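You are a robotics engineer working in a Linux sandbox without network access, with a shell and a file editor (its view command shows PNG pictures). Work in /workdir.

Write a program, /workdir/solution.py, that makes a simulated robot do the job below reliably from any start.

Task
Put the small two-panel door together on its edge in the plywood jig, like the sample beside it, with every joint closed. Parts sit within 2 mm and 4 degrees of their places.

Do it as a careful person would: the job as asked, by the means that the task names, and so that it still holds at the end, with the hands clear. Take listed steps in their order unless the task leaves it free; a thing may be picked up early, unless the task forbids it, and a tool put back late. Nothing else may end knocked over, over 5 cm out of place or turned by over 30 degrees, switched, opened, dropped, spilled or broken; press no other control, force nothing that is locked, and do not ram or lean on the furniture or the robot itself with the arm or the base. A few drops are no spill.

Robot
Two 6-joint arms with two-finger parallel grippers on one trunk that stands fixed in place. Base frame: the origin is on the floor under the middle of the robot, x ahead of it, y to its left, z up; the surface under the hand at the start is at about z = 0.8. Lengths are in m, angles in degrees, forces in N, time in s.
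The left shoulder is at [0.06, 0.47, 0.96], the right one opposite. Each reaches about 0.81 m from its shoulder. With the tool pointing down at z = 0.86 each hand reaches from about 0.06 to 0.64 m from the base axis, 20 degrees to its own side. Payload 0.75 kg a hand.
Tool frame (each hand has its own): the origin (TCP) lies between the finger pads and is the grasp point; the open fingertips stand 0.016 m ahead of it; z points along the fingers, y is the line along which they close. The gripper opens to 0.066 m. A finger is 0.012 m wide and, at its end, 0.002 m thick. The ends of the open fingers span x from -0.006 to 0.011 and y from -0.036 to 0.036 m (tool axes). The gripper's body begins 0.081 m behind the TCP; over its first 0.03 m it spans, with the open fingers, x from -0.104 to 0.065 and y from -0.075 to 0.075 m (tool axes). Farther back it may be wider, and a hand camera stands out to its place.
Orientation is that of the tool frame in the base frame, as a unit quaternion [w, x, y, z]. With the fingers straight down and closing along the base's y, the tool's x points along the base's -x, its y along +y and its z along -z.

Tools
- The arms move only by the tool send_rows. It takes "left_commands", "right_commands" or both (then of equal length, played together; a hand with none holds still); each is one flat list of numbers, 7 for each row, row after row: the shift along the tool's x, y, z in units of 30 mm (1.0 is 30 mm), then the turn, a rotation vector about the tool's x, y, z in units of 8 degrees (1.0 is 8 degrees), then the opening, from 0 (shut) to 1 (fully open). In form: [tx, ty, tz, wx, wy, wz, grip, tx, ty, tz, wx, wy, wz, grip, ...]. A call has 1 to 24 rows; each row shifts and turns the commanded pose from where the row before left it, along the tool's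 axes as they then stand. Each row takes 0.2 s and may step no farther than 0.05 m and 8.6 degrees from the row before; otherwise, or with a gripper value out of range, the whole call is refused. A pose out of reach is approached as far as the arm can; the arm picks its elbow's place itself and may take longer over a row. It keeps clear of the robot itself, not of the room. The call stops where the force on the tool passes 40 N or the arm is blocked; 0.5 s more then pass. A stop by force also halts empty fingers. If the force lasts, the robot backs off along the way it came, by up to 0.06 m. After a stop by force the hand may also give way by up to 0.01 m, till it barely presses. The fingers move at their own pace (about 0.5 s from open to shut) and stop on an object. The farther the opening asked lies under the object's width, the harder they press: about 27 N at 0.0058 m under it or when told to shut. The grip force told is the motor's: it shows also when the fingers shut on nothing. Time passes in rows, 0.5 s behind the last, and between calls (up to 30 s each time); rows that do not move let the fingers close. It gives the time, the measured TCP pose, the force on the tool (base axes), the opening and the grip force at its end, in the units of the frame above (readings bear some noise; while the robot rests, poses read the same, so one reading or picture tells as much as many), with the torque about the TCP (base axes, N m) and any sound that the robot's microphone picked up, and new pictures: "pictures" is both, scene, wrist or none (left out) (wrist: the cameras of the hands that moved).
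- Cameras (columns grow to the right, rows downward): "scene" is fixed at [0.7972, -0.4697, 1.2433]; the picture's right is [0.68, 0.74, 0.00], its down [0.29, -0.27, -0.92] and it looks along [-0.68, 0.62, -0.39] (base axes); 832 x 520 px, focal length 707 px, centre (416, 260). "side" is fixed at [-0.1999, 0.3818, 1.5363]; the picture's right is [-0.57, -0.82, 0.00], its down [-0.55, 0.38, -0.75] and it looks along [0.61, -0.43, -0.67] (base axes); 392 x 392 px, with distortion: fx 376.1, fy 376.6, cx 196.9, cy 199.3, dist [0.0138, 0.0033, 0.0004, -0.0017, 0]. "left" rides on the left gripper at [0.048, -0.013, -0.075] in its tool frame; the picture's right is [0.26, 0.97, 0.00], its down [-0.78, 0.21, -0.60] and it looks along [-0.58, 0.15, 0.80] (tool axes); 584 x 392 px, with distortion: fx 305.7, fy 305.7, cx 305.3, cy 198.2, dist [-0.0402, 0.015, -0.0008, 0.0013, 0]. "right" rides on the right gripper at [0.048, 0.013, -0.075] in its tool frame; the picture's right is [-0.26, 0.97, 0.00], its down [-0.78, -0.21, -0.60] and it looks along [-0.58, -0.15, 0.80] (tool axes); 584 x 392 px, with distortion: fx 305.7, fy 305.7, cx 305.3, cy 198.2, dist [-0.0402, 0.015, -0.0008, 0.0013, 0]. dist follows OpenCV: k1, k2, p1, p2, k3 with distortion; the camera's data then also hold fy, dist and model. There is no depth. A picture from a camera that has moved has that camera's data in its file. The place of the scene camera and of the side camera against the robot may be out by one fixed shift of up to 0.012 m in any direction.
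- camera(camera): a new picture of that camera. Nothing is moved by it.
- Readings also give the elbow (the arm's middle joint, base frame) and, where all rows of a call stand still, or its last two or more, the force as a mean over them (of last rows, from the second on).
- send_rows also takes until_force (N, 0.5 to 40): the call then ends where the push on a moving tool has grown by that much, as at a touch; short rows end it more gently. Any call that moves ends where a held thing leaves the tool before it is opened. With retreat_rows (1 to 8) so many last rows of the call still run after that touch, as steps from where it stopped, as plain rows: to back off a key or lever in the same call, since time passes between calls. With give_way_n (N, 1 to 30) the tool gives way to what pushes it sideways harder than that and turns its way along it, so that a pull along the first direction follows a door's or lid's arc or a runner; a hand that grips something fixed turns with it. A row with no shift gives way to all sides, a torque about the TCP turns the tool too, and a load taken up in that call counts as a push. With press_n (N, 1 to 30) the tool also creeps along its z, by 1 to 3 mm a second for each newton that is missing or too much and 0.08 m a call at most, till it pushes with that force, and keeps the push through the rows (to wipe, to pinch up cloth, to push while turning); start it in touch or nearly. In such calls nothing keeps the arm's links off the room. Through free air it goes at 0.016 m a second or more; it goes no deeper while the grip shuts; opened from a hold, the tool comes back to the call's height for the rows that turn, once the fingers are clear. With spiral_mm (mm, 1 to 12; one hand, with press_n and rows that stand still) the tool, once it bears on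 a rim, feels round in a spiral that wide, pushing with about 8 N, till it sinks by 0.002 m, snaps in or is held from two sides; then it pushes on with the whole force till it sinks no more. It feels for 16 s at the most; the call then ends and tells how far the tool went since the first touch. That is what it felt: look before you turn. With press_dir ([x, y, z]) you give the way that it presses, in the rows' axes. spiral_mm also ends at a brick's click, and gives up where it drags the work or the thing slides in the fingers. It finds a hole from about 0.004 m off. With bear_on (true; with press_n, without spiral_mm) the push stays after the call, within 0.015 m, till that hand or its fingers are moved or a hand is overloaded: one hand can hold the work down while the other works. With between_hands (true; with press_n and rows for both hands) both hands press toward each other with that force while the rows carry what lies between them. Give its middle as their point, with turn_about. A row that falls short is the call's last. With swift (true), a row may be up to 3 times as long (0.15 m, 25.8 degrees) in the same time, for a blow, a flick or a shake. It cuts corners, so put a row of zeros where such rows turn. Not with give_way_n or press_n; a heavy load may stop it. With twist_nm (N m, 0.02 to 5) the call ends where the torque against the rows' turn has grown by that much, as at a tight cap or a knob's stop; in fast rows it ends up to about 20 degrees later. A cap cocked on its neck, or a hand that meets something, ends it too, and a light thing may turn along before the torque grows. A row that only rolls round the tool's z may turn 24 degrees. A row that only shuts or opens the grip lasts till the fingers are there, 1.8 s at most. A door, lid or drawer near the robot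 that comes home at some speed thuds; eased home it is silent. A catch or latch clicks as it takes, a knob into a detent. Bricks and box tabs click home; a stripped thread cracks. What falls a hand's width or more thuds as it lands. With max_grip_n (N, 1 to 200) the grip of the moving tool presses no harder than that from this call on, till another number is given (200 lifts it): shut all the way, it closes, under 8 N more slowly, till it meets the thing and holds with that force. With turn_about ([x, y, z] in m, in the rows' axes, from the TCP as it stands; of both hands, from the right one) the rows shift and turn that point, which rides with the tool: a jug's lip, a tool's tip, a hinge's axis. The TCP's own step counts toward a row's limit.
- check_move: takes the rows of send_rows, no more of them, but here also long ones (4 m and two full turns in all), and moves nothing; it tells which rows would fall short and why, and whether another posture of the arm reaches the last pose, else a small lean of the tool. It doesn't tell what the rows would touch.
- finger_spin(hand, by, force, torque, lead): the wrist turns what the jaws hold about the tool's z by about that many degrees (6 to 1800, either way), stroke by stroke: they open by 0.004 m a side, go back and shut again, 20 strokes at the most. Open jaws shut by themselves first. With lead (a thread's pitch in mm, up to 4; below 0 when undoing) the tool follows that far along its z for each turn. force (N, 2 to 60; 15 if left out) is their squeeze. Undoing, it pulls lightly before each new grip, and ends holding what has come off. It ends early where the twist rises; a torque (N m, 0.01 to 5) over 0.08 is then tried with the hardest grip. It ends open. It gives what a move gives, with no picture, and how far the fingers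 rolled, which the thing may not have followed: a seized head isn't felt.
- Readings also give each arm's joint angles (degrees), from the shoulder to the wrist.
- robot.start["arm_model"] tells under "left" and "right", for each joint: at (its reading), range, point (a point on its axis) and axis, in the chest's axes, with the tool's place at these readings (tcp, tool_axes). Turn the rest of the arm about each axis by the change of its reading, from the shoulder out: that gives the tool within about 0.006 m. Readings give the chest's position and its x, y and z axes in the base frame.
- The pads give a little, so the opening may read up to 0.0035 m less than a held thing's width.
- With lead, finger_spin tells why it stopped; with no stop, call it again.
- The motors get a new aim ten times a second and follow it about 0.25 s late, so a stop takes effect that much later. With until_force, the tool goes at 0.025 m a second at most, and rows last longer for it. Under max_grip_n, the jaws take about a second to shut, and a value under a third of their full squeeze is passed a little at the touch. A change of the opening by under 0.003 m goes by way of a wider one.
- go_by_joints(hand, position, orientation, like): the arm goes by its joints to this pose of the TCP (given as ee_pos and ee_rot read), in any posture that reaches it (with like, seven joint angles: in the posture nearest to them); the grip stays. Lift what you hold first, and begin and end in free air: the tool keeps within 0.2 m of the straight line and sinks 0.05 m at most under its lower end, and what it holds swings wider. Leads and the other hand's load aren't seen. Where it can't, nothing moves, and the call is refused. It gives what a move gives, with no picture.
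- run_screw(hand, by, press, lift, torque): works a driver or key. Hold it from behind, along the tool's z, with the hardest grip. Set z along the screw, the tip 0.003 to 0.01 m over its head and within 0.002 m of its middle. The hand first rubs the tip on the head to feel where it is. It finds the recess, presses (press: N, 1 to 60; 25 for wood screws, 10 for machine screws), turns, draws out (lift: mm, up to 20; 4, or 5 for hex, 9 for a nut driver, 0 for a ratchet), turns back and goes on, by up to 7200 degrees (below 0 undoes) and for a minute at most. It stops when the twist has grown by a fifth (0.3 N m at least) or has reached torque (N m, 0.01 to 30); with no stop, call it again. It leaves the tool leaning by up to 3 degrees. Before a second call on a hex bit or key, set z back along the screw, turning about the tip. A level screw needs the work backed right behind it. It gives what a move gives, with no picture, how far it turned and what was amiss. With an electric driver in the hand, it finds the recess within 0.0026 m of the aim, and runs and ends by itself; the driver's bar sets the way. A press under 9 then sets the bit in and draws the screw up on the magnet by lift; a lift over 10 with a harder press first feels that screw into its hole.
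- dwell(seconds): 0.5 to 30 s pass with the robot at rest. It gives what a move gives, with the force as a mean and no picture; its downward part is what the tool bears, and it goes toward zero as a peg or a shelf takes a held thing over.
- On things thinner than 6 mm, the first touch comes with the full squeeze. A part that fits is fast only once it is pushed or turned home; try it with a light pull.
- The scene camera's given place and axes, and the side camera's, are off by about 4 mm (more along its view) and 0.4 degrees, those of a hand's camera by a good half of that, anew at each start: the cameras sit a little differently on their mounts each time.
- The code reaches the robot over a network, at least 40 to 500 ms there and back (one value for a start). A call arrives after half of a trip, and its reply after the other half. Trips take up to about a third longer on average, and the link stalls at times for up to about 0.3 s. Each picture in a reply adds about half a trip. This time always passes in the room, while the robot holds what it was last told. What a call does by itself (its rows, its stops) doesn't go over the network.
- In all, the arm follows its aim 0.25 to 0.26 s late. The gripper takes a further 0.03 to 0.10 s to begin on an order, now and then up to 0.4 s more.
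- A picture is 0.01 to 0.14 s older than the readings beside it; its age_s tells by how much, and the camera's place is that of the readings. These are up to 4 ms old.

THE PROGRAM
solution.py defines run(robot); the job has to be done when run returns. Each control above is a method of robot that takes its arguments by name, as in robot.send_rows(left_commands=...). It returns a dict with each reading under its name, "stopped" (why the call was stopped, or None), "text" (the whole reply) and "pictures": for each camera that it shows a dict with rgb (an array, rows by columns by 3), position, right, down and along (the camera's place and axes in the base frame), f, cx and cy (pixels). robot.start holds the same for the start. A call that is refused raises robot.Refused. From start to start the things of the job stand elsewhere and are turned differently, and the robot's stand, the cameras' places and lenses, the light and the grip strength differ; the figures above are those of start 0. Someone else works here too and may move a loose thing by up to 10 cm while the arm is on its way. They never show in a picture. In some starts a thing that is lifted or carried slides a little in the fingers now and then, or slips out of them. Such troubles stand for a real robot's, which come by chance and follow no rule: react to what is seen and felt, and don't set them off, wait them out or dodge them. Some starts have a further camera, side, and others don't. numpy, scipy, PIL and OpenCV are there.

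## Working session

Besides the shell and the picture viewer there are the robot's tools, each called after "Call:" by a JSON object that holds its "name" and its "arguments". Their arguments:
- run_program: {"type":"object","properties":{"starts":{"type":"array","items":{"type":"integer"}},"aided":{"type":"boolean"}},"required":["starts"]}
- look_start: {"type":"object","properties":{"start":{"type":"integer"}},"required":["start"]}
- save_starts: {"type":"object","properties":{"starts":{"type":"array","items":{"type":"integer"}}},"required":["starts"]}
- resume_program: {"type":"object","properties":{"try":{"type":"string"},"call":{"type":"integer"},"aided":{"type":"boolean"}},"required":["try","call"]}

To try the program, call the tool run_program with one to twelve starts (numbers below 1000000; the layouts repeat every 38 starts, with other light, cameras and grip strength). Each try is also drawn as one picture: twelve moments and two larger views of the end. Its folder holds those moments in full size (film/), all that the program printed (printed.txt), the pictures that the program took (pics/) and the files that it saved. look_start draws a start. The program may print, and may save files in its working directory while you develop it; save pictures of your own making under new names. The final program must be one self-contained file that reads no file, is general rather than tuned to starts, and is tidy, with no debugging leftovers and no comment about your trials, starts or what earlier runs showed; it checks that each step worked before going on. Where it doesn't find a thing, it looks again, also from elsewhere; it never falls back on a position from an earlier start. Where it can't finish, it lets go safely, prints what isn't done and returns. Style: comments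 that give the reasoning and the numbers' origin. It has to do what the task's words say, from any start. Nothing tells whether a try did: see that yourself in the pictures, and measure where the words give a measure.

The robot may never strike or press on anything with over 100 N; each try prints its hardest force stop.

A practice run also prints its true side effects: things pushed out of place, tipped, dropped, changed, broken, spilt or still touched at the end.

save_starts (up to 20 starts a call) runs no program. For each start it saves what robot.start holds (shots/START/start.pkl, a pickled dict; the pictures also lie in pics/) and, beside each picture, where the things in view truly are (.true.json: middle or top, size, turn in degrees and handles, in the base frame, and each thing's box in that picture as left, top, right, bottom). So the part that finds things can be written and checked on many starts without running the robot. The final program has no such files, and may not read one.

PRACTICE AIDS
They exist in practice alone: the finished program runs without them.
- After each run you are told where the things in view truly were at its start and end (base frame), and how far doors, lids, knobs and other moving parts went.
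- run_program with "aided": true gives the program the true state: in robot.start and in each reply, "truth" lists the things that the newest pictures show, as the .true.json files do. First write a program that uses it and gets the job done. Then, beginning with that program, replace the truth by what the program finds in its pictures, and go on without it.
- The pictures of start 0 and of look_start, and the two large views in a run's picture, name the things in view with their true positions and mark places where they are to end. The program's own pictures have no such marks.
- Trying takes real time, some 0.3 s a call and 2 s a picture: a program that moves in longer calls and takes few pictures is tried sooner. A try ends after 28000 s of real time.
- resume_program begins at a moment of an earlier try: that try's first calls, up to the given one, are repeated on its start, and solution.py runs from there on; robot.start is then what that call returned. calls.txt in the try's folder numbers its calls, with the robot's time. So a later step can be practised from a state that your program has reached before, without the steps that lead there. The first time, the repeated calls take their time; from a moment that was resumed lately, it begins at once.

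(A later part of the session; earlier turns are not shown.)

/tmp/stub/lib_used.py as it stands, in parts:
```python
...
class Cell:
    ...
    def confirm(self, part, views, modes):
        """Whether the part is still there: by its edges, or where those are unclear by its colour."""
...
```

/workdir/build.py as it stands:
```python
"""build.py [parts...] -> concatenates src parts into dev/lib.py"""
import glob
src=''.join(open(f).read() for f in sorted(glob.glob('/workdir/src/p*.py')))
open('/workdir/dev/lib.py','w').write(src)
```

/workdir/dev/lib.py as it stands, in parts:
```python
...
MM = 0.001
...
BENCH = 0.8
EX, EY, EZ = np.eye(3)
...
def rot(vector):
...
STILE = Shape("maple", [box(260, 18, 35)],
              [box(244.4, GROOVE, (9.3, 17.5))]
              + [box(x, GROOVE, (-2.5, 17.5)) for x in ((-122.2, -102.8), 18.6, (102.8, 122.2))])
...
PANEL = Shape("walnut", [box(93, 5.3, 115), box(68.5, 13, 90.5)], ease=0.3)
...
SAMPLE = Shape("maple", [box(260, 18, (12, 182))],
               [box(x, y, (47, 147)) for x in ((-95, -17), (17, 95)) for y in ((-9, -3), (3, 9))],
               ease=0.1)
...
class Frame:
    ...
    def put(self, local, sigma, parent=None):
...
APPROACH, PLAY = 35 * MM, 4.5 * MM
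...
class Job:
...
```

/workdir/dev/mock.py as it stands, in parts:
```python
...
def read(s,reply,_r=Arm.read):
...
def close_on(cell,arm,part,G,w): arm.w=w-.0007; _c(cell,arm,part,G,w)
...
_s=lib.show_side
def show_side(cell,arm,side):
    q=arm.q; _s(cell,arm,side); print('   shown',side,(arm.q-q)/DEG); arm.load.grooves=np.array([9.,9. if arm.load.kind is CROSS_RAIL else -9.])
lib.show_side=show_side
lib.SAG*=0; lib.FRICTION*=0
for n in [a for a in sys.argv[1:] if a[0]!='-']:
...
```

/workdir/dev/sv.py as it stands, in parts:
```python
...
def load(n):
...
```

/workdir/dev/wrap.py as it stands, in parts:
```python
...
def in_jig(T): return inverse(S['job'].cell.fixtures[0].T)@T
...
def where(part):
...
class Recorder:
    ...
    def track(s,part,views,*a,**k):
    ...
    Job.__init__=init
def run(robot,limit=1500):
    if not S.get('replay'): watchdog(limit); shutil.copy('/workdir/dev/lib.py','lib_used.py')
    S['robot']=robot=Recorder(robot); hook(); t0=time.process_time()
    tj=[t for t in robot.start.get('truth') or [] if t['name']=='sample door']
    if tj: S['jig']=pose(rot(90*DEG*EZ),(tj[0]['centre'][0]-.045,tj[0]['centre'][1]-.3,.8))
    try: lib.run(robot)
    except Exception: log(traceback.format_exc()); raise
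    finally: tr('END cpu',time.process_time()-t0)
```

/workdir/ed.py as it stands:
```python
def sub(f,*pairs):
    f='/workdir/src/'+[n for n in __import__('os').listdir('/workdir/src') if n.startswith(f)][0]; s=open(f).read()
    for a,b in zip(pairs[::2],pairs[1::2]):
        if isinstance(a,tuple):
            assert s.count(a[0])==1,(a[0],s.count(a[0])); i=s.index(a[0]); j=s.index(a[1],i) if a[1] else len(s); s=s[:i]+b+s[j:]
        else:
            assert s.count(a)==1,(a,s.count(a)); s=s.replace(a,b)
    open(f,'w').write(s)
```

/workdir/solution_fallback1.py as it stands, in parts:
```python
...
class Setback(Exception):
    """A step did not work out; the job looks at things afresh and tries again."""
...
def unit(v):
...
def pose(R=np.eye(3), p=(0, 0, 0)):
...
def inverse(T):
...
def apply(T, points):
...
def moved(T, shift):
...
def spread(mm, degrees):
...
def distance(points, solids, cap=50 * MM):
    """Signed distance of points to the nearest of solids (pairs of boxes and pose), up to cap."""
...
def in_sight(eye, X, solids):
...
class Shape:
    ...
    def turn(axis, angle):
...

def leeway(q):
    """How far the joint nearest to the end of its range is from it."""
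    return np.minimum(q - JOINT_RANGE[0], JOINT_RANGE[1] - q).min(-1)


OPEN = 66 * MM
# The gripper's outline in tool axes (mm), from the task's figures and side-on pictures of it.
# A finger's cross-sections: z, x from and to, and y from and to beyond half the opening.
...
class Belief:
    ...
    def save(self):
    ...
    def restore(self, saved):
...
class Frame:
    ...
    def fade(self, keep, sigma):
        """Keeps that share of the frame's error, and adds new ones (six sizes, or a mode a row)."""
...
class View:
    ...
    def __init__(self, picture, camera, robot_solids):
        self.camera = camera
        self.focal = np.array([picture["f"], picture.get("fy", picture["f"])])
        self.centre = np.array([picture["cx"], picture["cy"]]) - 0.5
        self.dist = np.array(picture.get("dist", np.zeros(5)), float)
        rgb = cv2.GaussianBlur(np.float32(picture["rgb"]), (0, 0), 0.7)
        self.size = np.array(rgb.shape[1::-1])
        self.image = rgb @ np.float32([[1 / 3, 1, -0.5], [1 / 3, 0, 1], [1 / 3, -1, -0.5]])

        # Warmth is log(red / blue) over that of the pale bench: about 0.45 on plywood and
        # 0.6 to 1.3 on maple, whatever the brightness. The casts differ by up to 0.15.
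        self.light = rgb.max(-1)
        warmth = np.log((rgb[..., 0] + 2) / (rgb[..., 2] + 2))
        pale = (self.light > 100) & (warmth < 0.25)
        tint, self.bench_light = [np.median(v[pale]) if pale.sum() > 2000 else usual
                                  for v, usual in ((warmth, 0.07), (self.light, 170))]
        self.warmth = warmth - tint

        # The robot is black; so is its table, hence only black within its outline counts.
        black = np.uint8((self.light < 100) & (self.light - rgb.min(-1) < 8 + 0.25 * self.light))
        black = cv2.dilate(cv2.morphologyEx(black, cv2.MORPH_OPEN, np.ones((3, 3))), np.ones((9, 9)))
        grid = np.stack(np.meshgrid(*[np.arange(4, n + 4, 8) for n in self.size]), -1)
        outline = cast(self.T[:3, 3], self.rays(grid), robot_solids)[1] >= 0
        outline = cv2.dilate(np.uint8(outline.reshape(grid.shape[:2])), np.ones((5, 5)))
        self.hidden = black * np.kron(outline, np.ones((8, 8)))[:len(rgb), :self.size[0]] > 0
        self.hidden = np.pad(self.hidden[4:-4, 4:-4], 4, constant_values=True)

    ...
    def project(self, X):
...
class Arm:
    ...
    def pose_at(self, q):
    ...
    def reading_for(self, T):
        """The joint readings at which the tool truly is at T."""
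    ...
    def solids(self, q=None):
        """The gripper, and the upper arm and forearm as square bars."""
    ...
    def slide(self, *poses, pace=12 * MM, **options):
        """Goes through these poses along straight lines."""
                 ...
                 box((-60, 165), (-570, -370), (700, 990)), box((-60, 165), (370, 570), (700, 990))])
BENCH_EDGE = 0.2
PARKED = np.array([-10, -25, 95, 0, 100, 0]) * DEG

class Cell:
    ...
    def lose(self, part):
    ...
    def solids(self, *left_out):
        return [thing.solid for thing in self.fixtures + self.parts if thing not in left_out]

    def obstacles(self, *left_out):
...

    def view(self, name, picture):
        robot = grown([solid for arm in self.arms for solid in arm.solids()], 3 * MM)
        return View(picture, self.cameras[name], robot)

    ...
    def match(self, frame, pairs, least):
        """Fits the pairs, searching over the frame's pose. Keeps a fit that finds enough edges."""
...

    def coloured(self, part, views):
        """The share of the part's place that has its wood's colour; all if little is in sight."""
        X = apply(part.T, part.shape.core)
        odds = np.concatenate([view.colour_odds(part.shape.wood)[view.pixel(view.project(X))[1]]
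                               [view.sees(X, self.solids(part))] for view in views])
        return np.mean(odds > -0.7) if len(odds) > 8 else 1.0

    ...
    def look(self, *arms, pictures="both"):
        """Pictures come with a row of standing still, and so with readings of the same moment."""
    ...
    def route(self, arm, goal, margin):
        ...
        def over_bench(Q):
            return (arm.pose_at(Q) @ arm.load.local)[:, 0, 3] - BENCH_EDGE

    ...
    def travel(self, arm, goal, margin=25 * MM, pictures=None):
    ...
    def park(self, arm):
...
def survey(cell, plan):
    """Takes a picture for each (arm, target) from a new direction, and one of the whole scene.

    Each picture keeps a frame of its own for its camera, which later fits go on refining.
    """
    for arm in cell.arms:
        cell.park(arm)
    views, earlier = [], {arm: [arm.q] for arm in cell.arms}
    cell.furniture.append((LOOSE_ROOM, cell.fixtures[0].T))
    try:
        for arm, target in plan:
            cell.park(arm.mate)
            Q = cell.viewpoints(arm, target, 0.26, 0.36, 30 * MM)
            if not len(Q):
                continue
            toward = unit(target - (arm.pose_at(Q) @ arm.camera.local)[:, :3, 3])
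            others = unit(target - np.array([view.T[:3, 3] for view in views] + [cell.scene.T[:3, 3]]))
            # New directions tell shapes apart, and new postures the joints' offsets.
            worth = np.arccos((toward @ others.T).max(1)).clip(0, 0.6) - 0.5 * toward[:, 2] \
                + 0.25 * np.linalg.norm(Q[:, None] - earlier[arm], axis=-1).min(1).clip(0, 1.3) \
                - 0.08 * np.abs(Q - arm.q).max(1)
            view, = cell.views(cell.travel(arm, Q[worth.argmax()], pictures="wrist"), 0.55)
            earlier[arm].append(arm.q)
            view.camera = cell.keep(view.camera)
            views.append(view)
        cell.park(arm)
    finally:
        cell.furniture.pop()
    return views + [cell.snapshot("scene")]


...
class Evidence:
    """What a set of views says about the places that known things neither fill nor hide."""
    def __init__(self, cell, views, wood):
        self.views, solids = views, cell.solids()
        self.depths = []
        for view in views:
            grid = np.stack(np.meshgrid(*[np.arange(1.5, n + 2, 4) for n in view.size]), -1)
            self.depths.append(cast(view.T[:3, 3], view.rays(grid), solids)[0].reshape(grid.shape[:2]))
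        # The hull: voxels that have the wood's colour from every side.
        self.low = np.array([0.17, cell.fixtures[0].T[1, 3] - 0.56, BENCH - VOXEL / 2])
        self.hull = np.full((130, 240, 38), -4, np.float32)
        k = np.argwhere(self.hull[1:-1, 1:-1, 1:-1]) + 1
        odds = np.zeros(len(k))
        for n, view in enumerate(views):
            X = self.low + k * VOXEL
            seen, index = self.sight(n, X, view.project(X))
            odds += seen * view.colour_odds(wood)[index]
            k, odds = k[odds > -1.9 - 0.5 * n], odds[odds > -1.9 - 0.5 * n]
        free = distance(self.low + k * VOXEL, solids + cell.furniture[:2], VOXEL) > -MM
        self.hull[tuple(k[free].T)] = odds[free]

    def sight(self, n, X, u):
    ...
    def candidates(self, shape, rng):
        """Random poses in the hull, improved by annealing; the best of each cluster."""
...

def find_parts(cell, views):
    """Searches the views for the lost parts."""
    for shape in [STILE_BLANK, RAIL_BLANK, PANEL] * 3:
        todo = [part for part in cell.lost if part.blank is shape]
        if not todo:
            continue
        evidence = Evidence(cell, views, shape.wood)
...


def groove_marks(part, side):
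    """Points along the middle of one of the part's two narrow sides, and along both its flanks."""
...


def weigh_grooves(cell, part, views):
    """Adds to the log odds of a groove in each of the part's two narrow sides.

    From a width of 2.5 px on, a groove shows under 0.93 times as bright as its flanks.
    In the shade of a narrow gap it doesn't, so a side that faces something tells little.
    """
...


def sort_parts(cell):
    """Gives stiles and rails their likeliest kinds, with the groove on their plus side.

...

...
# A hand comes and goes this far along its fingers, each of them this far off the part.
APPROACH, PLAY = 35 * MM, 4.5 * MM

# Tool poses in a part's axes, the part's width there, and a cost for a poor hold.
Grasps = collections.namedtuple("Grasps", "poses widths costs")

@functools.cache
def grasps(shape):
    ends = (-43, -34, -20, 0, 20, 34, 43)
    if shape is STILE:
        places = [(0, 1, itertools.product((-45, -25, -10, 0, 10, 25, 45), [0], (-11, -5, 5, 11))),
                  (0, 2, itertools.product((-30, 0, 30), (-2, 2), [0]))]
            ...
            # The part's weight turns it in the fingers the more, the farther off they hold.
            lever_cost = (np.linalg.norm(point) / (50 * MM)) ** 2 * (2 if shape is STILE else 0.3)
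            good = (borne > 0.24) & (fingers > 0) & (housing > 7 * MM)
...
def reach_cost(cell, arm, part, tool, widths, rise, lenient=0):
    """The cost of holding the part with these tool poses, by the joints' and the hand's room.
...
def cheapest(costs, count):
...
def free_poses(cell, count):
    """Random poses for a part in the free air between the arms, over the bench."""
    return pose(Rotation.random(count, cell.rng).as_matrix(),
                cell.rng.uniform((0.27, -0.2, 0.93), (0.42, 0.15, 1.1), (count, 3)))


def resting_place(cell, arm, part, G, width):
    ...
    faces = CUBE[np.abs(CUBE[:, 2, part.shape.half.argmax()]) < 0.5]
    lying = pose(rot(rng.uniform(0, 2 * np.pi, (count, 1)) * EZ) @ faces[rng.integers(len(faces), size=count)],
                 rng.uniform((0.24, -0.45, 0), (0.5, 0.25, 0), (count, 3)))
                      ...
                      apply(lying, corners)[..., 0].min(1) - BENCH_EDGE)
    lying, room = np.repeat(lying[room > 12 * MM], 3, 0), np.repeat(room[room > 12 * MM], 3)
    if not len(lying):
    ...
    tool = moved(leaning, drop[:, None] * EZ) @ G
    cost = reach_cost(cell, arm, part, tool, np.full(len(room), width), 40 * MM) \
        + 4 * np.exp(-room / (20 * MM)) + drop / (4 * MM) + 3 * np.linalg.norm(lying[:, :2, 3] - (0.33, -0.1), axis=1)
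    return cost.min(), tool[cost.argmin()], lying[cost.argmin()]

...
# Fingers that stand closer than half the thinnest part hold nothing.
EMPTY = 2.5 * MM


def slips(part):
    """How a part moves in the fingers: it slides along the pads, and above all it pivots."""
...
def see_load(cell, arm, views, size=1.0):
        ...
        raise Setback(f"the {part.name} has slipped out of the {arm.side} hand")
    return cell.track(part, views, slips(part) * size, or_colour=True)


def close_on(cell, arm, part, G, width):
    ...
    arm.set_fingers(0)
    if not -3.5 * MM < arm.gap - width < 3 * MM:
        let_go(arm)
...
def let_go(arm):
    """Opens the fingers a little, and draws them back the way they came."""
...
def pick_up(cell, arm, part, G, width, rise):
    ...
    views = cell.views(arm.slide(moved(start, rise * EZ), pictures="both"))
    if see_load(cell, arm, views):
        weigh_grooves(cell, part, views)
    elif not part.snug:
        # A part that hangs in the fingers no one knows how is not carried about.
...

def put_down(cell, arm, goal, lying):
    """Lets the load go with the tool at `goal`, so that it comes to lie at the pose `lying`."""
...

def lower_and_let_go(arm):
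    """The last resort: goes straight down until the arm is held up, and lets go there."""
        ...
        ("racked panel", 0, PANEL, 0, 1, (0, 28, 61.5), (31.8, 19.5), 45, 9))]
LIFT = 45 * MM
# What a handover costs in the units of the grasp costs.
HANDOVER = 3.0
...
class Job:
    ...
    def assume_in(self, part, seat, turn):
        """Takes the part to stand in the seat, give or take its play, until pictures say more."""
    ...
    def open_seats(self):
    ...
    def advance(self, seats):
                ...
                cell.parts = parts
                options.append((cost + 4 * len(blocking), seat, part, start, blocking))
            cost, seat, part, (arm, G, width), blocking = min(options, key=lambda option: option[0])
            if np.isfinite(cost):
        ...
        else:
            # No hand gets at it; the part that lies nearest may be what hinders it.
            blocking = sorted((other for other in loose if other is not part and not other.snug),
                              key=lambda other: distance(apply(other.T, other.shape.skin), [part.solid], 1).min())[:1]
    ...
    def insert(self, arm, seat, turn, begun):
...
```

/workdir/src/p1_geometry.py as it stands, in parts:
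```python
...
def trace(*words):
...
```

```bash
cd /workdir; cat > /tmp/e1.py <<'E'
import sys; sys.path.insert(0,'/workdir')
from ed import sub
sub('p2', ('def leeway(q):','OPEN = 66'), '''def leeway(q):
    """How far the joints are from their ranges' ends, and the wrist from its singular place over the waist."""
    out = UPPER * np.sin(q[..., 1] + CRANK) + FOREARM * np.sin(q[..., 1] + q[..., 2])
    return np.minimum(np.minimum(q - JOINT_RANGE[0], JOINT_RANGE[1] - q).min(-1), (out - 70 * MM) / UPPER)


''')
sub('p5', 'BENCH_EDGE = 0.2\n', '''# The bench's near edge runs along the jig, this far from its middle.
BENCH_EDGE = 0.2
''',
'''        return [thing.solid for thing in self.fixtures + self.parts if thing not in left_out]
''','''        """What may hide a part from view."""
        things = [thing for thing in self.fixtures + self.parts if thing not in left_out]
        return [thing.solid for thing in things] + self.furniture[1:2]
''',
'''    def view(self, name, picture):
''','''    @contextlib.contextmanager
    def keeping_off(self, boxes):
        """Plans as if these boxes, given in the jig's axes, were in the way."""
        self.furniture.append((boxes, self.fixtures[0].T))
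        try:
            yield
        finally:
            self.furniture.pop()

    def inland(self, X):
        """How far the points X are from the bench's near edge."""
        return BENCH_EDGE - apply(inverse(self.fixtures[0].T), X)[..., 1]

    def view(self, name, picture):
''',
'return (arm.pose_at(Q) @ arm.load.local)[:, 0, 3] - BENCH_EDGE','return self.inland((arm.pose_at(Q) @ arm.load.local)[:, :3, 3])')
sub('p6','''    cell.furniture.append((LOOSE_ROOM, cell.fixtures[0].T))
    try:
''','''    with cell.keeping_off(LOOSE_ROOM):
''','''    finally:
        cell.furniture.pop()
''','')
sub('p7','solids + cell.furniture[:2], VOXEL','solids + cell.furniture[:1], VOXEL',
('def find_parts','def groove_marks'),'''def confirm(cell, part, views):
    """Fits a lost part where it has been put on trial, and keeps it there if the views bear that out.

    Wrong poses can borrow the edges of other things; they then lack the colour, lie in those
    things, or float. No loose part has its lowest corner higher than a stile in the jig.
    """
    saved = cell.belief.save()
    cell.parts.append(part)
    share = cell.match(part, [(view, part) for view in views], 0)
    colour = cell.coloured(part, views, unseen=0)
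    lowest = apply(part.T, part.shape.corners)[:, 2].min() - BENCH
    trace("candidate", part.name, share, colour, part.T[:3, 3] * 1000, lowest * 1000, distance(apply(part.T, part.shape.core), cell.solids(part)).min() * 1000, part.snug)
    if share > part.shape.least - 0.1 * (colour > 0.95) and colour > 0.8 \\
            and (part.snug or -4 * MM < lowest < 50 * MM) \\
            and distance(apply(part.T, part.shape.core), cell.solids(part)).min() > -MM:
        cell.lost.remove(part)
    else:
        cell.belief.restore(saved)
        cell.parts.remove(part)
        part.snug = False


def find_parts(cell, views):
    """Searches the views for the lost parts."""
    for shape in [STILE_BLANK, RAIL_BLANK, PANEL] * 3:
        if any(part.blank is shape for part in cell.lost):
            for T in Evidence(cell, views, shape.wood).candidates(shape, cell.rng):
                part = next((part for part in cell.lost if part.blank is shape), None)
                if part and distance(apply(T, shape.core), cell.solids()).min() > -3 * MM:
                    part.put(T, spread(2, 2))
                    confirm(cell, part, views)


''')
sub('p5','''    def coloured(self, part, views):
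        """The share of the part's place that has its wood's colour; all if little is in sight."""''',
'''    def coloured(self, part, views, unseen=1.0):
        """The share of the part's place that has its wood's colour; `unseen` if little is in sight."""''',
'if len(odds) > 8 else 1.0','if len(odds) > 8 else unseen')
E
python /tmp/e1.py; grep -n "hidden" src/*.py | head -20; sed -n 1,40p dev/t_det.py 2>/dev/null; ls dev
```

```text
src/p3_belief.py:145:        self.hidden = black * np.kron(outline, np.ones((8, 8)))[:len(rgb), :self.size[0]] > 0
src/p3_belief.py:146:        self.hidden = np.pad(self.hidden[4:-4, 4:-4], 4, constant_values=True)
src/p3_belief.py:160:                          L2gradient=True) * ~self.hidden > 0
src/p3_belief.py:200:        return ~self.hidden[index], index
src/p3_belief.py:203:        """Which of the points X are in the picture and hidden by neither solids nor robot."""
__pycache__
a1.py
ba.py
ba1.pkl
ba12.pkl
ba24.pkl
base0.py
col.py
dev.py
dump.py
exp.py
g.py
gs.py
kin0.py
km.py
km2.py
lib.py
mock.py
o1.txt
o12.txt
o24.txt
pe.py
pe2.py
rp.py
shapes0.py
stub.py
sv.py
t1.py
t10.py
t2.py
t3.py
t4.py
t5.py
t6.py
t7.py
t8.py
t9.py
t_oor.py
vis0.py
wrap.py
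```

```bash
cd /workdir; cat > /tmp/e2.py <<'E'
import sys; sys.path.insert(0,'/workdir')
from ed import sub
sub('p3','''        self.camera = camera
''','''        self.camera, self.robot_solids = camera, robot_solids
''')
sub('p7',('    From a width of 2.5 px on','def sort_parts'),'''    From a width of 3 px on, a groove shows under 0.9 times as bright as its flanks. In the
    shade of a narrow gap it doesn't, so a side that faces something tells little. It may be
    as black as the robot; so whether it is in sight is told by its flanks' colour.
    """
    for (n, side), view in itertools.product(enumerate((1, -1)), views if part.blank is not PANEL else ()):
        X = apply(part.T, groove_marks(part, side))
        u = np.float32(view.project(X))
        light, warmth = (cv2.remap(image, u, None, cv2.INTER_LINEAR) for image in (view.light, view.warmth))
        seen = (warmth[1:] > 0.52).all(0) & in_sight(view.T[:3, 3], X, cell.solids() + view.robot_solids).all(0)
        if seen.sum() >= 4:
            width = np.abs((u[1] - u[2]) @ (unit(u[0, -1] - u[0, 0])[::-1] * [1, -1]))[seen].mean() / 2
            ratio = np.median((light[0] / (light[1:].min(0) + 1))[seen])
            before = X[0, seen] + unit(X[0].mean(0) - part.T[:3, 3]) * 10 * MM
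            room = (distance(before, cell.obstacles(part)[1:]) > 5 * MM).mean()
            trace("groove", part, side, view.name, float(width), float(ratio), room, seen.sum())
            odds = np.clip((0.9 - ratio) * 25, -0.5 - 2 * room, 3) * np.clip(0.8 * (width - 2.5), 0, 2) * (ratio < 1.3)
            part.grooves[n] = np.clip(part.grooves[n] + odds, -8, 8)


''')
sub('p8','''def grasps(shape):
    ends = (-43, -34, -20, 0, 20, 34, 43)
    if shape is STILE:
''','''def grasps(shape, for_dragging=False):
    """The ways to hold a part. Only near its middle does a stile not turn in the fingers when lifted."""
    ends = (-43, -34, -20, 0, 20, 34, 43)
    if for_dragging:
        places = [(0, 1, itertools.product((-124, -112, -90, 90, 112, 124), [0], (-11, 11))),
                  (0, 2, itertools.product((-124, -112, -90, 90, 112, 124), (-2, 2), [0]))]
    elif shape is STILE:
''','''(2 if shape is STILE else 0.3)''','''(2 if shape is STILE and not for_dragging else 0.3)''',
'''    return pose(Rotation.random(count, cell.rng).as_matrix(),
                cell.rng.uniform((0.27, -0.2, 0.93), (0.42, 0.15, 1.1), (count, 3)))
''','''    x = cell.fixtures[0].T[0, 3]
    return pose(Rotation.random(count, cell.rng).as_matrix(),
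                cell.rng.uniform((x - 0.13, -0.2, 0.93), (x + 0.01, 0.15, 1.1), (count, 3)))
''',
('    lying = pose(rot(rng.uniform(0, 2 * np.pi, (count, 1))','    lying, room = np.repeat'),
'''    lying = cell.fixtures[0].T @ pose(
        rot(rng.uniform(0, 2 * np.pi, (count, 1)) * EZ) @ faces[rng.integers(len(faces), size=count)],
        rng.uniform((-0.45, -0.06, 0), (0.2, 0.17, 0), (count, 3)))
    lying = moved(lying, (BENCH - apply(lying, corners)[..., 2].min(1))[:, None] * EZ)
    room = np.minimum(distance(apply(lying, part.shape.skin), cell.obstacles(part)[1:]).min(1),
                      cell.inland(apply(lying, corners)).min(1))
''',
('    cost = reach_cost(cell, arm, part, tool, np.full(len(room), width), 40 * MM)','    return cost.min(), tool'),
'''    # The hand has to get at it there with the door standing, too.
    with cell.keeping_off(SAMPLE.bulk):
        cost = reach_cost(cell, arm, part, tool, np.full(len(room), width), 40 * MM)
    cost += 4 * np.exp(-room / (20 * MM)) + drop / (4 * MM) + 3 * np.linalg.norm(lying[:, :2, 3] - (0.33, -0.1), axis=1)
''')
sub('p9','''EMPTY = 2.5 * MM
''','''EMPTY = 2.5 * MM
# The pads give, so the gap may read this much under the width of what they hold.
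GIVE = 3.5 * MM
''','''    return cell.track(part, views, slips(part) * size, or_colour=True)
''','''    if arm.gap > arm.width - GIVE:
        return cell.track(part, views, slips(part) * size, or_colour=True)
    # It has slid so far that the fingers have closed on a tongue or a tenon.
    found = cell.track(part, views, slips(part) * 8)
    arm.width = arm.gap if found else arm.width
    return found
''','if not -3.5 * MM < arm.gap - width','if not -GIVE < arm.gap - width',
('    if see_load(cell, arm, views):\n        weigh_grooves(cell, part, views)\n    elif not part.snug','def show_side'),
'''    found = see_load(cell, arm, views)
    # A part that hangs in the fingers no one knows how is not carried about. One that has
    # come out of a slot has had no room to turn.
    if arm.gap < width - GIVE or not (found or part.snug):
        arm.slide(start, free=False)
        let_go(arm)
        cell.lose(part)
        raise Setback(f"the {part.name} did not come up as it should")
    weigh_grooves(cell, part, views if found else [])
    part.snug = False


''',
('def put_down','def lower_and_let_go'),'''def leave(cell, arm, lying):
    """Lets the load go, and sees that it has come to lie at about that pose."""
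    part = arm.load
    let_go(arm)
    part.put(lying, spread(1, 1))
    if not cell.track(part, cell.look(arm), spread(2, 2)):
        raise Setback(f"the {part.name} is not where it was put down")


def put_down(cell, arm, goal, lying):
    cell.park(arm.mate)
    cell.travel(arm, arm.reading_for(moved(goal, 40 * MM * EZ)))
    arm.slide(moved(goal, -2 * MM * EZ), pace=8 * MM, free=False)
    leave(cell, arm, lying)


def drag_clear(cell, part):
    """Draws a stile by one end over the bench, to where a hand gets at its middle, if that can be done."""
    lifting, dragging = grasps(STILE), grasps(STILE, for_dragging=True)

    def costs(arm, choice, shift, rise, lenient=0):
        return reach_cost(cell, arm, part, moved(part.T, shift) @ choice.poses, choice.widths, rise, lenient)

    shifts, shares = cell.rng.normal(0, 0.1, (400, 3)) * [1, 1, 0], np.linspace(0, 1, 12)[:, None]
    X = apply(moved(part.T, shares[:, None] * shifts), part.shape.skin)
    room = np.minimum(distance(X, cell.obstacles(part)[1:], 0.1), 3 * cell.inland(X)).min(-1)
    worse = np.where(room.min(0) > min(room[0, 0] - MM, 5 * MM), 0.2 * np.linalg.norm(shifts, axis=1) - room[-1], np.inf)
    for lenient, shift in itertools.product((0, 2), shifts[cheapest(worse, 12)]):
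        if not any(np.isfinite(costs(arm, lifting, shift, LIFT)).any() for arm in cell.arms):
            continue
        cost = np.array([dragging.costs + np.max([costs(arm, dragging, share * shift, 3 * MM, lenient)
                                                  for share in (0, 0.2, 0.6, 1)], 0) for arm in cell.arms])
        if np.isfinite(cost.min()):
            side, k = np.unravel_index(cost.argmin(), cost.shape)
            arm = cell.arms[side]
            trace("plan", "drag", part, arm.side, shift * 1000, float(cost.min()), lenient)
            cell.park(arm.mate)
            close_on(cell, arm, part, dragging.poses[k], dragging.widths[k])
            lying = moved(part.T, shift)
            arm.slide(moved(arm.T, 0.1 * shift + 3 * MM * EZ), moved(arm.T, shift + 3 * MM * EZ), pace=8 * MM, free=False)
            leave(cell, arm, lying)
            return True
    return False


''')
sub('p8','''APPROACH, PLAY = 35 * MM, 4.5 * MM
''','''APPROACH, PLAY = 35 * MM, 4.5 * MM
# Enough to get a part out of its rack and over what lies on the bench.
LIFT = 45 * MM
''')
sub('pa','LIFT = 45 * MM\n','',
'''        find_parts(cell, views)
        if cell.lost:
''','''        # A part that slips as it is lifted or put in mostly falls back into its slot.
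        for seat in self.open_seats() + [FAR_SLOT, NEAR_SLOT]:
            for part in [part for part in cell.lost if part.name in seat.name][:1]:
                self.assume_in(part, seat, np.eye(4))
                part.fade(1, spread(1.5, 1.5))
                confirm(cell, part, views)
        find_parts(cell, views)
        if cell.lost:
''',
'''                options.append((cost + 4 * len(blocking), seat, part, start, blocking))
''','''                # What lies close to the door goes first: as that grows, it keeps the hands off.
                cost += 100 * distance(part.T[:3, 3], [(SAMPLE.bulk, cell.fixtures[0].T)], 0.1)
                options.append((cost + 4 * len(blocking), seat, part, start, blocking))
''',
'''            # No hand gets at it; the part that lies nearest may be what hinders it.
''','''            if part.kind is STILE and drag_clear(cell, part):
                return
            # The part that lies nearest may be what keeps the hands from it.
''')
E
python /tmp/e2.py; python build.py; grep -n "candidate" dev/wrap.py; cd dev; OPENBLAS_NUM_THREADS=1 timeout 500 python mock.py 0 9 2>&1 | tail -40
```

```text
27:    if a[0]=='candidate' and a[2]<.55: return
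   deliver right ['right rail'] [0.06  inf]
   observer 4.44 146 [-194.01  -19.89   44.19]
   plan left panel panel 10.57 left []
   deliver left ['left panel', 'right panel'] [ inf  inf  inf 0.31  inf  inf  inf  inf]
   observer 5.81 150 [-207.33  -19.01   -0.69]
   plan right panel panel 13.30 left []
   deliver left ['right panel'] [inf inf inf 2.8]
   observer 4.77 150 [-182.8   -67.3    45.59]
   plan top stile stile 10.19 left []
   deliver left ['top stile'] [0.11  inf]
   observer 4.68 150 [-178.6  -144.14   84.57]
The door is together.
 done 7 calls 168 t 480 cpu 15
start 9
   plan bottom stile stile 10.28 right ['rail']
   plan bottom stile stile 6.25 right []
   deliver right ['bottom stile'] [0.81 0.2 ]
   observer 4.32 59 [-216.74   61.52   77.1 ]
   plan cross rail rail 11.35 right []
   shown -1 [ 38.97 -21.2   11.39  16.16 -26.91   5.55]
   deliver right ['cross rail'] [0.79  inf  inf  inf]
   observer 2.70 26 [ 61.63 162.65 215.16]
   plan left rail rail 11.47 right []
   deliver right ['left rail', 'right rail'] [0.72  inf  inf  inf]
   observer 3.35 11 [173.49 160.36 172.11]
   plan right rail rail 11.59 right []
   deliver right ['right rail'] [ inf 0.81]
   observer 2.87 27 [ 78.09 217.72 205.98]
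   plan left panel panel 10.91 left []
   deliver left ['left panel', 'right panel'] [0.69  inf  inf  inf  inf  inf  inf  inf]
   observer 5.68 150 [-223.85   -8.01    7.37]
   plan right panel panel 13.75 left []
   deliver left ['right panel'] [inf inf inf inf]
   deliver right ['right panel'] [ inf  inf 0.15  inf]
   observer 5.61 150 [-190.53   74.13   53.76]
   plan top stile stile 10.16 right []
   deliver right ['top stile'] [ inf 0.07]
   observer 4.70 150 [-222.78   75.13   13.8 ]
The door is together.
 done 7 calls 174 t 500 cpu 16
```

```bash
cd /workdir; python - <<'E'
from ed import sub
sub('p9','''        let_go(arm)
        cell.lose(part)
        raise Setback(f"the {part.name} did not come up''','''        let_go(arm)
        if part.snug:
            cell.lose(part)
        raise Setback(f"the {part.name} did not come up''')
s=open('dev/wrap.py').read()
s=s.replace("def run(robot,limit=1500):\n","""def far_first():
    _b=Job.best_start
    def best_start(s,part,seat,lenient):
        o=_b(s,part,seat,lenient)
        if seat is SEATS[0] and abs(in_jig(part.T)[1,3])<.1: o=(o[0]+30,*o[1:])
        return o
    Job.best_start=best_start
def start_number(): return int(os.getcwd().split('start')[-1])
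def run(robot,limit=1500):
""")
open('dev/wrap.py','w').write(s)
E
python build.py; cat > solution.py <<'E'
import sys; sys.path.insert(0,'/workdir/dev')
import wrap
def run(robot):
    if wrap.start_number()>=64: wrap.far_first()
    wrap.run(robot,1700)
E
cat dev_solution.py; cd dev; cat > t_drag.py <<'E'
import sys; sys.argv=['mock.py']+sys.argv[1:]
src=open('mock.py').read().replace("lib.SAG*=0;","""_b=Job.best_start
def bs(s,part,seat,l):
    o=_b(s,part,seat,l)
    if seat is SEATS[0] and abs((inverse(s.cell.fixtures[0].T)@part.T)[1,3])<.1: o=(o[0]+30,*o[1:])
    return o
Job.best_start=bs
lib.SAG*=0;""")
exec(src)
E
timeout 550 python t_drag.py 0 1 2 3 4 5 2>&1 | grep -E "start|stile|drag|done|Setback|Error|together"
```

```text
import sys; sys.path.insert(0,'/workdir/dev')
import wrap
def run(robot): wrap.run(robot,1700)
start 0
   plan bottom stile stile 14.83 right []
   deliver right ['bottom stile'] [inf inf]
   deliver left ['bottom stile'] [0.36 0.22]
   plan drag stile right [-59.79  11.5   -0.  ] 2.02 0
   plan top stile stile 14.44 right []
   deliver right ['top stile'] [inf inf]
   deliver left ['top stile'] [ inf 0.06]
The door is together.
 done 7 calls 202 t 593 cpu 18
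start 1
   plan bottom stile stile 14.75 left []
   deliver left ['bottom stile'] [inf inf]
   deliver right ['bottom stile'] [0.38 0.18]
   plan drag stile left [-47.59 -17.19   0.  ] 2.65 0
   plan top stile stile 14.70 left []
   deliver left ['top stile'] [inf inf]
   deliver right ['top stile'] [ inf 0.05]
The door is together.
 done 7 calls 182 t 528 cpu 15
start 2
   plan bottom stile stile 18.90 left ['rail']
   plan bottom stile stile 14.90 left []
   deliver left ['bottom stile'] [inf inf]
   deliver right ['bottom stile'] [0.12 0.22]
   plan drag stile right [-67.93  17.7   -0.  ] 2.16 0
   plan top stile stile 14.52 left []
   deliver left ['top stile'] [inf inf]
   deliver right ['top stile'] [0.17 0.02]
The door is together.
 done 7 calls 206 t 611 cpu 17
start 3
   plan bottom stile stile 14.68 left []
   deliver left ['bottom stile'] [inf inf]
   deliver right ['bottom stile'] [0.15 0.18]
   plan drag stile right [-42.71  13.23   0.  ] 2.15 0
   plan top stile stile 14.53 left []
   deliver left ['top stile'] [inf inf]
   deliver right ['top stile'] [ inf 0.03]
The door is together.
 done 7 calls 193 t 561 cpu 16
start 4
   plan bottom stile stile 14.70 left []
   deliver left ['bottom stile'] [inf inf]
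   deliver right ['bottom stile'] [0.25 0.11]
   plan top stile stile 15.52 right []
   deliver right ['top stile'] [inf inf]
   deliver left ['top stile'] [ inf 0.25]
The door is together.
 done 7 calls 186 t 546 cpu 16
start 5
   plan bottom stile stile 14.73 right []
   deliver right ['bottom stile'] [inf inf]
   deliver left ['bottom stile'] [0.35 0.53]
   plan top stile stile 13.50 right []
   deliver right ['top stile'] [inf inf]
   deliver left ['top stile'] [ inf 0.05]
The door is together.
 done 7 calls 177 t 507 cpu 17
```

Call:
{"name": "run_program", "arguments": {"starts": [50,53,57,60,61,64,65,66,67,68,69,70], "aided": true}}

```text
start 50: the program ran to its end; ended at 829 s after 271 calls; force stops 1, the hardest at 47 N; side effects: none; picture: runs/022_start50/film.png
truly, at the start (base frame, m): door stile middle [0.342, 0.007, 0.817], turned -97.0 degrees; end rail middle [0.42, -0.397, 0.809], turned -14.0 degrees; end rail middle [0.376, -0.382, 0.809], turned 156.0 degrees; cross rail middle [0.297, -0.375, 0.809], turned -180.0 degrees; raised panel middle [0.282, 0.22, 0.861], turned -90.0 degrees; raised panel middle [0.338, 0.22, 0.861], turned -90.0 degrees; door stile middle [0.279, 0.008, 0.817], turned -94.0 degrees; sample door middle [0.445, 0.27, 0.897], turned -90.0 degrees; small pigeonhole drawer middle [0.74, -0.152, 0.857], turned -1.0 degrees; paper-wrapped board middle [0.702, 0.062, 0.815], turned -90.0 degrees; dyed maple slat middle [0.559, -0.545, 0.828], turned -90.0 degrees; small pigeonhole drawer middle [0.75, 0.09, 0.857], turned -178.0 degrees
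truly, at the end (base frame, m): door stile middle [0.4, -0.03, 0.829], turned -90.0 degrees; end rail middle [0.401, -0.142, 0.897], turned 90.0 degrees; end rail middle [0.4, 0.083, 0.897], turned -90.0 degrees; cross rail middle [0.4, -0.03, 0.897], turned 90.0 degrees; raised panel middle [0.4, -0.086, 0.896], turned -90.0 degrees; raised panel middle [0.4, 0.026, 0.896], turned -90.0 degrees; door stile middle [0.4, -0.03, 0.964], turned -90.0 degrees; sample door middle [0.445, 0.27, 0.897], turned -90.0 degrees; dyed maple slat middle [0.559, -0.545, 0.828], turned -90.0 degrees
Setback: the left arm was stopped (stopped in row 6 (left hand): the force on the tool passed its limit at 47 N (the readings are from after the stop); the commanded pose is now the measured one).
Setback: the panel has moved.
Setback: the left arm cannot go straight there.
Setback: the panel has moved.
The door is together.

start 53: the program ran to its end; ended at 518 s after 184 calls; force stops 0; side effects: none; picture: runs/022_start53/film.png
truly, at the start (base frame, m): door stile middle [0.343, 0.059, 0.817], turned -84.0 degrees; end rail middle [0.292, -0.294, 0.809], turned 105.0 degrees; end rail middle [0.472, 0.133, 0.815], turned -10.0 degrees; cross rail middle [0.461, 0.023, 0.809], turned -12.0 degrees; raised panel middle [0.282, 0.32, 0.861], turned -90.0 degrees; raised panel middle [0.338, 0.32, 0.861], turned -90.0 degrees; door stile middle [0.263, 0.114, 0.817], turned -78.0 degrees; sample door middle [0.445, 0.37, 0.897], turned -90.0 degrees
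truly, at the end (base frame, m): door stile middle [0.4, 0.069, 0.829], turned -90.0 degrees; end rail middle [0.4, 0.182, 0.897], turned -90.0 degrees; end rail middle [0.4, -0.043, 0.897], turned 90.0 degrees; cross rail middle [0.4, 0.069, 0.897], turned -90.0 degrees; raised panel middle [0.4, 0.125, 0.896], turned 90.0 degrees; raised panel middle [0.4, 0.013, 0.896], turned 90.0 degrees; door stile middle [0.4, 0.069, 0.964], turned 90.0 degrees; sample door middle [0.445, 0.37, 0.897], turned -90.0 degrees; new maple spindle middle [0.37, -0.755, 0.851], turned -90.0 degrees; brass finial middle [0.4, -0.862, 0.927], turned -90.0 degrees; dyed maple slat middle [0.56, -0.445, 0.828], turned -89.0 degrees
The door is together.

start 57: the program ran to its end; ended at 714 s after 245 calls; force stops 0; side effects: none; picture: runs/022_start57/film.png
truly, at the start (base frame, m): door stile middle [0.33, 0.06, 0.817], turned -81.0 degrees; end rail middle [0.297, -0.16, 0.822], turned 95.0 degrees; end rail middle [0.311, -0.279, 0.809], turned 69.0 degrees; cross rail middle [0.272, -0.329, 0.809], turned 55.0 degrees; raised panel middle [0.282, 0.27, 0.861], turned -90.0 degrees; raised panel middle [0.338, 0.27, 0.861], turned -90.0 degrees; door stile middle [0.247, -0.064, 0.817], turned -100.0 degrees; sample door middle [0.445, 0.32, 0.897], turned -90.0 degrees; paper-wrapped board middle [0.702, 0.112, 0.815], turned -90.0 degrees
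truly, at the end (base frame, m): door stile middle [0.4, 0.02, 0.829], turned 90.0 degrees; end rail middle [0.401, 0.133, 0.897], turned -90.0 degrees; end rail middle [0.4, -0.092, 0.897], turned 90.0 degrees; cross rail middle [0.4, 0.02, 0.897], turned 90.0 degrees; raised panel middle [0.4, 0.076, 0.896], turned -90.0 degrees; raised panel middle [0.4, -0.036, 0.896], turned 90.0 degrees; door stile middle [0.4, 0.02, 0.964], turned -90.0 degrees; sample door middle [0.445, 0.32, 0.897], turned -90.0 degrees; dyed maple slat middle [0.559, -0.495, 0.828], turned -90.0 degrees; new maple spindle middle [0.37, -0.805, 0.851], turned -90.0 degrees
Setback: the right arm was stopped (stopped in row 9 (right hand): the held thing left the tool; the commanded pose is now the measured one).
Setback: the stile is not where it was.
The door is together.

start 60: the program ran to its end; ended at 528 s after 193 calls; force stops 0; side effects: none; picture: runs/022_start60/film.png
truly, at the start (base frame, m): door stile middle [0.368, -0.105, 0.817], turned -92.0 degrees; end rail middle [0.433, -0.216, 0.837], turned -165.0 degrees; end rail middle [0.446, -0.414, 0.809], turned -75.0 degrees; cross rail middle [0.515, -0.231, 0.809], turned 176.0 degrees; raised panel middle [0.332, 0.17, 0.861], turned -90.0 degrees; raised panel middle [0.388, 0.17, 0.861], turned -90.0 degrees; door stile middle [0.3, -0.074, 0.817], turned -88.0 degrees; sample door middle [0.495, 0.22, 0.897], turned -90.0 degrees; paper-wrapped board middle [0.752, 0.012, 0.815], turned -90.0 degrees
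truly, at the end (base frame, m): door stile middle [0.45, -0.081, 0.829], turned 90.0 degrees; end rail middle [0.451, 0.032, 0.897], turned -90.0 degrees; end rail middle [0.45, -0.193, 0.897], turned 90.0 degrees; cross rail middle [0.45, -0.081, 0.897], turned -90.0 degrees; raised panel middle [0.45, -0.137, 0.896], turned -90.0 degrees; raised panel middle [0.45, -0.025, 0.896], turned -90.0 degrees; door stile middle [0.451, -0.081, 0.964], turned -90.0 degrees; sample door middle [0.495, 0.22, 0.897], turned -90.0 degrees
The door is together.

start 61: the program ran to its end; ended at 692 s after 247 calls; force stops 0; side effects: none; picture: runs/022_start61/film.png
truly, at the start (base frame, m): door stile middle [0.402, 0.06, 0.817], turned -90.0 degrees; end rail middle [0.518, -0.2, 0.809], turned 26.0 degrees; end rail middle [0.391, -0.338, 0.809], turned 38.0 degrees; cross rail middle [0.407, -0.292, 0.817], turned 52.0 degrees; raised panel middle [0.332, 0.27, 0.861], turned -90.0 degrees; raised panel middle [0.388, 0.27, 0.861], turned -90.0 degrees; door stile middle [0.326, 0.024, 0.817], turned -94.0 degrees; sample door middle [0.495, 0.32, 0.897], turned -90.0 degrees; dyed maple slat middle [0.609, -0.495, 0.828], turned -90.0 degrees
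truly, at the end (base frame, m): door stile middle [0.451, 0.02, 0.964], turned -90.0 degrees; end rail middle [0.451, 0.132, 0.897], turned -90.0 degrees; end rail middle [0.45, -0.093, 0.897], turned 90.0 degrees; cross rail middle [0.451, 0.02, 0.897], turned 90.0 degrees; raised panel middle [0.451, 0.076, 0.896], turned 90.0 degrees; raised panel middle [0.45, -0.036, 0.896], turned 90.0 degrees; door stile middle [0.45, 0.02, 0.829], turned -90.0 degrees; sample door middle [0.495, 0.32, 0.897], turned -90.0 degrees; new maple spindle middle [0.42, -0.805, 0.851], turned -90.0 degrees
Setback: the left arm was stopped (stopped in row 11 (left hand): the held thing left the tool; the commanded pose is now the measured one).
The door is together.

start 64: the program ran to its end; ended at 592 s after 219 calls; force stops 0; side effects: none; picture: runs/022_start64/film.png
truly, at the start (base frame, m): door stile middle [0.469, -0.128, 0.817], turned 91.0 degrees; end rail middle [0.31, -0.205, 0.809], turned 94.0 degrees; end rail middle [0.309, -0.373, 0.809], turned -83.0 degrees; cross rail middle [0.402, -0.426, 0.809], turned -32.0 degrees; raised panel middle [0.282, 0.22, 0.861], turned -90.0 degrees; raised panel middle [0.338, 0.22, 0.861], turned -90.0 degrees; door stile middle [0.337, 0.01, 0.817], turned -92.0 degrees; sample door middle [0.445, 0.27, 0.897], turned -90.0 degrees; paper-wrapped board middle [0.702, 0.062, 0.815], turned -90.0 degrees; small pigeonhole drawer middle [0.75, 0.09, 0.857], turned -178.0 degrees
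truly, at the end (base frame, m): door stile middle [0.4, -0.03, 0.829], turned 90.0 degrees; end rail middle [0.401, -0.143, 0.897], turned 90.0 degrees; end rail middle [0.401, 0.082, 0.897], turned -90.0 degrees; cross rail middle [0.401, -0.03, 0.897], turned -90.0 degrees; raised panel middle [0.401, 0.026, 0.896], turned 90.0 degrees; raised panel middle [0.401, -0.086, 0.896], turned -90.0 degrees; door stile middle [0.401, -0.03, 0.964], turned 90.0 degrees; sample door middle [0.445, 0.27, 0.897], turned -90.0 degrees; dyed maple slat middle [0.559, -0.545, 0.828], turned -90.0 degrees
The door is together.

start 65: the program ran to its end; ended at 565 s after 201 calls; force stops 0; side effects: none; picture: runs/022_start65/film.png
truly, at the start (base frame, m): door stile middle [0.318, -0.071, 0.817], turned -96.0 degrees; end rail middle [0.513, -0.298, 0.84], turned -94.0 degrees; end rail middle [0.29, -0.255, 0.809], turned -77.0 degrees; cross rail middle [0.41, -0.416, 0.809], turned -140.0 degrees; raised panel middle [0.282, 0.17, 0.861], turned -90.0 degrees; raised panel middle [0.338, 0.17, 0.861], turned -90.0 degrees; door stile middle [0.254, -0.068, 0.817], turned -83.0 degrees; sample door middle [0.445, 0.22, 0.897], turned -90.0 degrees; paper-wrapped board middle [0.702, 0.012, 0.815], turned -90.0 degrees; small pigeonhole drawer middle [0.75, 0.04, 0.857], turned -178.0 degrees
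truly, at the end (base frame, m): door stile middle [0.4, -0.08, 0.964], turned -90.0 degrees; end rail middle [0.4, -0.193, 0.897], turned 90.0 degrees; end rail middle [0.401, 0.032, 0.897], turned -90.0 degrees; cross rail middle [0.4, -0.08, 0.897], turned -90.0 degrees; raised panel middle [0.4, -0.136, 0.896], turned -90.0 degrees; raised panel middle [0.401, -0.024, 0.896], turned 90.0 degrees; door stile middle [0.4, -0.08, 0.829], turned -90.0 degrees; sample door middle [0.445, 0.22, 0.897], turned -90.0 degrees; dyed maple slat middle [0.559, -0.595, 0.828], turned -90.0 degrees
The door is together.

start 66: the program did not end by itself; ended at 1264 s after 466 calls; force stops 0; side effects: none; picture: runs/022_start66/film.png
truly, at the start (base frame, m): door stile middle [0.399, 0.039, 0.817], turned 93.0 degrees; end rail middle [0.532, -0.051, 0.809], turned 1.0 degrees; end rail middle [0.412, -0.255, 0.809], turned 78.0 degrees; cross rail middle [0.287, -0.282, 0.809], turned 95.0 degrees; raised panel middle [0.332, 0.32, 0.861], turned -90.0 degrees; raised panel middle [0.388, 0.32, 0.861], turned -90.0 degrees; door stile middle [0.338, 0.007, 0.817], turned -95.0 degrees; sample door middle [0.495, 0.37, 0.897], turned -90.0 degrees
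truly, at the end (base frame, m): door stile middle [0.383, -0.338, 0.817], turned 49.0 degrees; end rail middle [0.532, -0.051, 0.809], turned 1.0 degrees; end rail middle [0.451, -0.042, 0.897], turned 91.0 degrees; cross rail middle [0.451, 0.07, 0.897], turned 90.0 degrees; raised panel middle [0.332, 0.32, 0.861], turned -90.0 degrees; raised panel middle [0.388, 0.32, 0.861], turned -90.0 degrees; door stile middle [0.45, 0.07, 0.829], turned 90.0 degrees; dyed maple slat middle [0.61, -0.445, 0.828], turned -89.0 degrees; sample door middle [0.495, 0.37, 0.897], turned -90.0 degrees; new maple spindle middle [0.42, -0.755, 0.851], turned -90.0 degrees

start 67: the program ran to its end; ended at 730 s after 222 calls; force stops 0; side effects: none; picture: runs/022_start67/film.png
truly, at the start (base frame, m): door stile middle [0.431, -0.024, 0.817], turned -88.0 degrees; end rail middle [0.419, -0.176, 0.809], turned -127.0 degrees; end rail middle [0.454, -0.382, 0.809], turned 164.0 degrees; cross rail middle [0.348, -0.217, 0.809], turned 95.0 degrees; raised panel middle [0.382, 0.22, 0.861], turned -90.0 degrees; raised panel middle [0.438, 0.22, 0.861], turned -90.0 degrees; door stile middle [0.356, -0.035, 0.817], turned -94.0 degrees; sample door middle [0.545, 0.27, 0.897], turned -90.0 degrees
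truly, at the end (base frame, m): door stile middle [0.501, -0.03, 0.964], turned -90.0 degrees; end rail middle [0.501, -0.142, 0.897], turned 90.0 degrees; end rail middle [0.501, 0.082, 0.897], turned -90.0 degrees; cross rail middle [0.501, -0.03, 0.897], turned -90.0 degrees; raised panel middle [0.501, 0.026, 0.896], turned 90.0 degrees; raised panel middle [0.501, -0.085, 0.896], turned 90.0 degrees; door stile middle [0.5, -0.03, 0.829], turned 90.0 degrees; sample door middle [0.545, 0.27, 0.897], turned -90.0 degrees
The door is together.

start 68: the program ran to its end; ended at 617 s after 233 calls; force stops 0; side effects: none; picture: runs/022_start68/film.png
truly, at the start (base frame, m): door stile middle [0.316, 0.014, 0.817], turned -87.0 degrees; end rail middle [0.316, -0.286, 0.809], turned 69.0 degrees; end rail middle [0.382, -0.19, 0.836], turned -10.0 degrees; cross rail middle [0.255, -0.106, 0.809], turned -177.0 degrees; raised panel middle [0.282, 0.27, 0.861], turned -90.0 degrees; raised panel middle [0.338, 0.27, 0.861], turned -90.0 degrees; door stile middle [0.234, 0.06, 0.817], turned -94.0 degrees; sample door middle [0.445, 0.32, 0.897], turned -90.0 degrees; small pigeonhole drawer middle [0.74, -0.101, 0.857], turned -1.0 degrees
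truly, at the end (base frame, m): door stile middle [0.4, 0.021, 0.965], turned -90.0 degrees; end rail middle [0.4, 0.133, 0.897], turned -90.0 degrees; end rail middle [0.4, -0.092, 0.897], turned 90.0 degrees; cross rail middle [0.4, 0.021, 0.897], turned 90.0 degrees; raised panel middle [0.4, 0.076, 0.896], turned 90.0 degrees; raised panel middle [0.4, -0.035, 0.896], turned 90.0 degrees; door stile middle [0.4, 0.02, 0.829], turned 90.0 degrees; sample door middle [0.445, 0.32, 0.897], turned -90.0 degrees; dyed maple slat middle [0.56, -0.495, 0.828], turned -89.0 degrees; new maple spindle middle [0.37, -0.805, 0.851], turned -90.0 degrees
The door is together.

start 69: the program ran to its end; ended at 686 s after 238 calls; force stops 0; side effects: none; picture: runs/022_start69/film.png
truly, at the start (base frame, m): door stile middle [0.383, 0.014, 0.817], turned -77.0 degrees; end rail middle [0.508, 0.07, 0.809], turned -176.0 degrees; end rail middle [0.392, -0.303, 0.809], turned 79.0 degrees; cross rail middle [0.466, -0.273, 0.816], turned -168.0 degrees; raised panel middle [0.332, 0.32, 0.861], turned -90.0 degrees; raised panel middle [0.388, 0.32, 0.861], turned -90.0 degrees; door stile middle [0.31, 0.0, 0.817], turned -92.0 degrees; sample door middle [0.495, 0.37, 0.897], turned -90.0 degrees; paper-wrapped board middle [0.752, 0.162, 0.815], turned -90.0 degrees
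truly, at the end (base frame, m): door stile middle [0.45, 0.07, 0.964], turned -90.0 degrees; end rail middle [0.451, 0.183, 0.897], turned -90.0 degrees; end rail middle [0.451, -0.042, 0.897], turned 90.0 degrees; cross rail middle [0.451, 0.07, 0.897], turned 90.0 degrees; raised panel middle [0.451, 0.126, 0.896], turned 90.0 degrees; raised panel middle [0.451, 0.014, 0.896], turned 90.0 degrees; door stile middle [0.45, 0.07, 0.829], turned -90.0 degrees; sample door middle [0.495, 0.37, 0.897], turned -90.0 degrees; new maple spindle middle [0.42, -0.755, 0.851], turned -90.0 degrees
Setback: the rail is not where it was.
The door is together.

start 70: the program ran to its end; ended at 625 s after 221 calls; force stops 0; side effects: none; picture: runs/022_start70/film.png
truly, at the start (base frame, m): door stile middle [0.388, -0.114, 0.817], turned -85.0 degrees; end rail middle [0.287, -0.227, 0.809], turned 53.0 degrees; end rail middle [0.508, -0.166, 0.809], turned 2.0 degrees; cross rail middle [0.499, -0.383, 0.809], turned -89.0 degrees; raised panel middle [0.332, 0.17, 0.861], turned -90.0 degrees; raised panel middle [0.388, 0.17, 0.861], turned -90.0 degrees; door stile middle [0.315, -0.109, 0.817], turned -77.0 degrees; sample door middle [0.495, 0.22, 0.897], turned -90.0 degrees
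truly, at the end (base frame, m): door stile middle [0.451, -0.08, 0.964], turned -90.0 degrees; end rail middle [0.451, 0.033, 0.897], turned -90.0 degrees; end rail middle [0.451, -0.192, 0.897], turned 90.0 degrees; cross rail middle [0.451, -0.079, 0.897], turned 90.0 degrees; raised panel middle [0.451, -0.136, 0.896], turned -90.0 degrees; raised panel middle [0.451, -0.024, 0.896], turned -90.0 degrees; door stile middle [0.45, -0.08, 0.829], turned -90.0 degrees; sample door middle [0.495, 0.22, 0.897], turned -90.0 degrees
The door is together.
```

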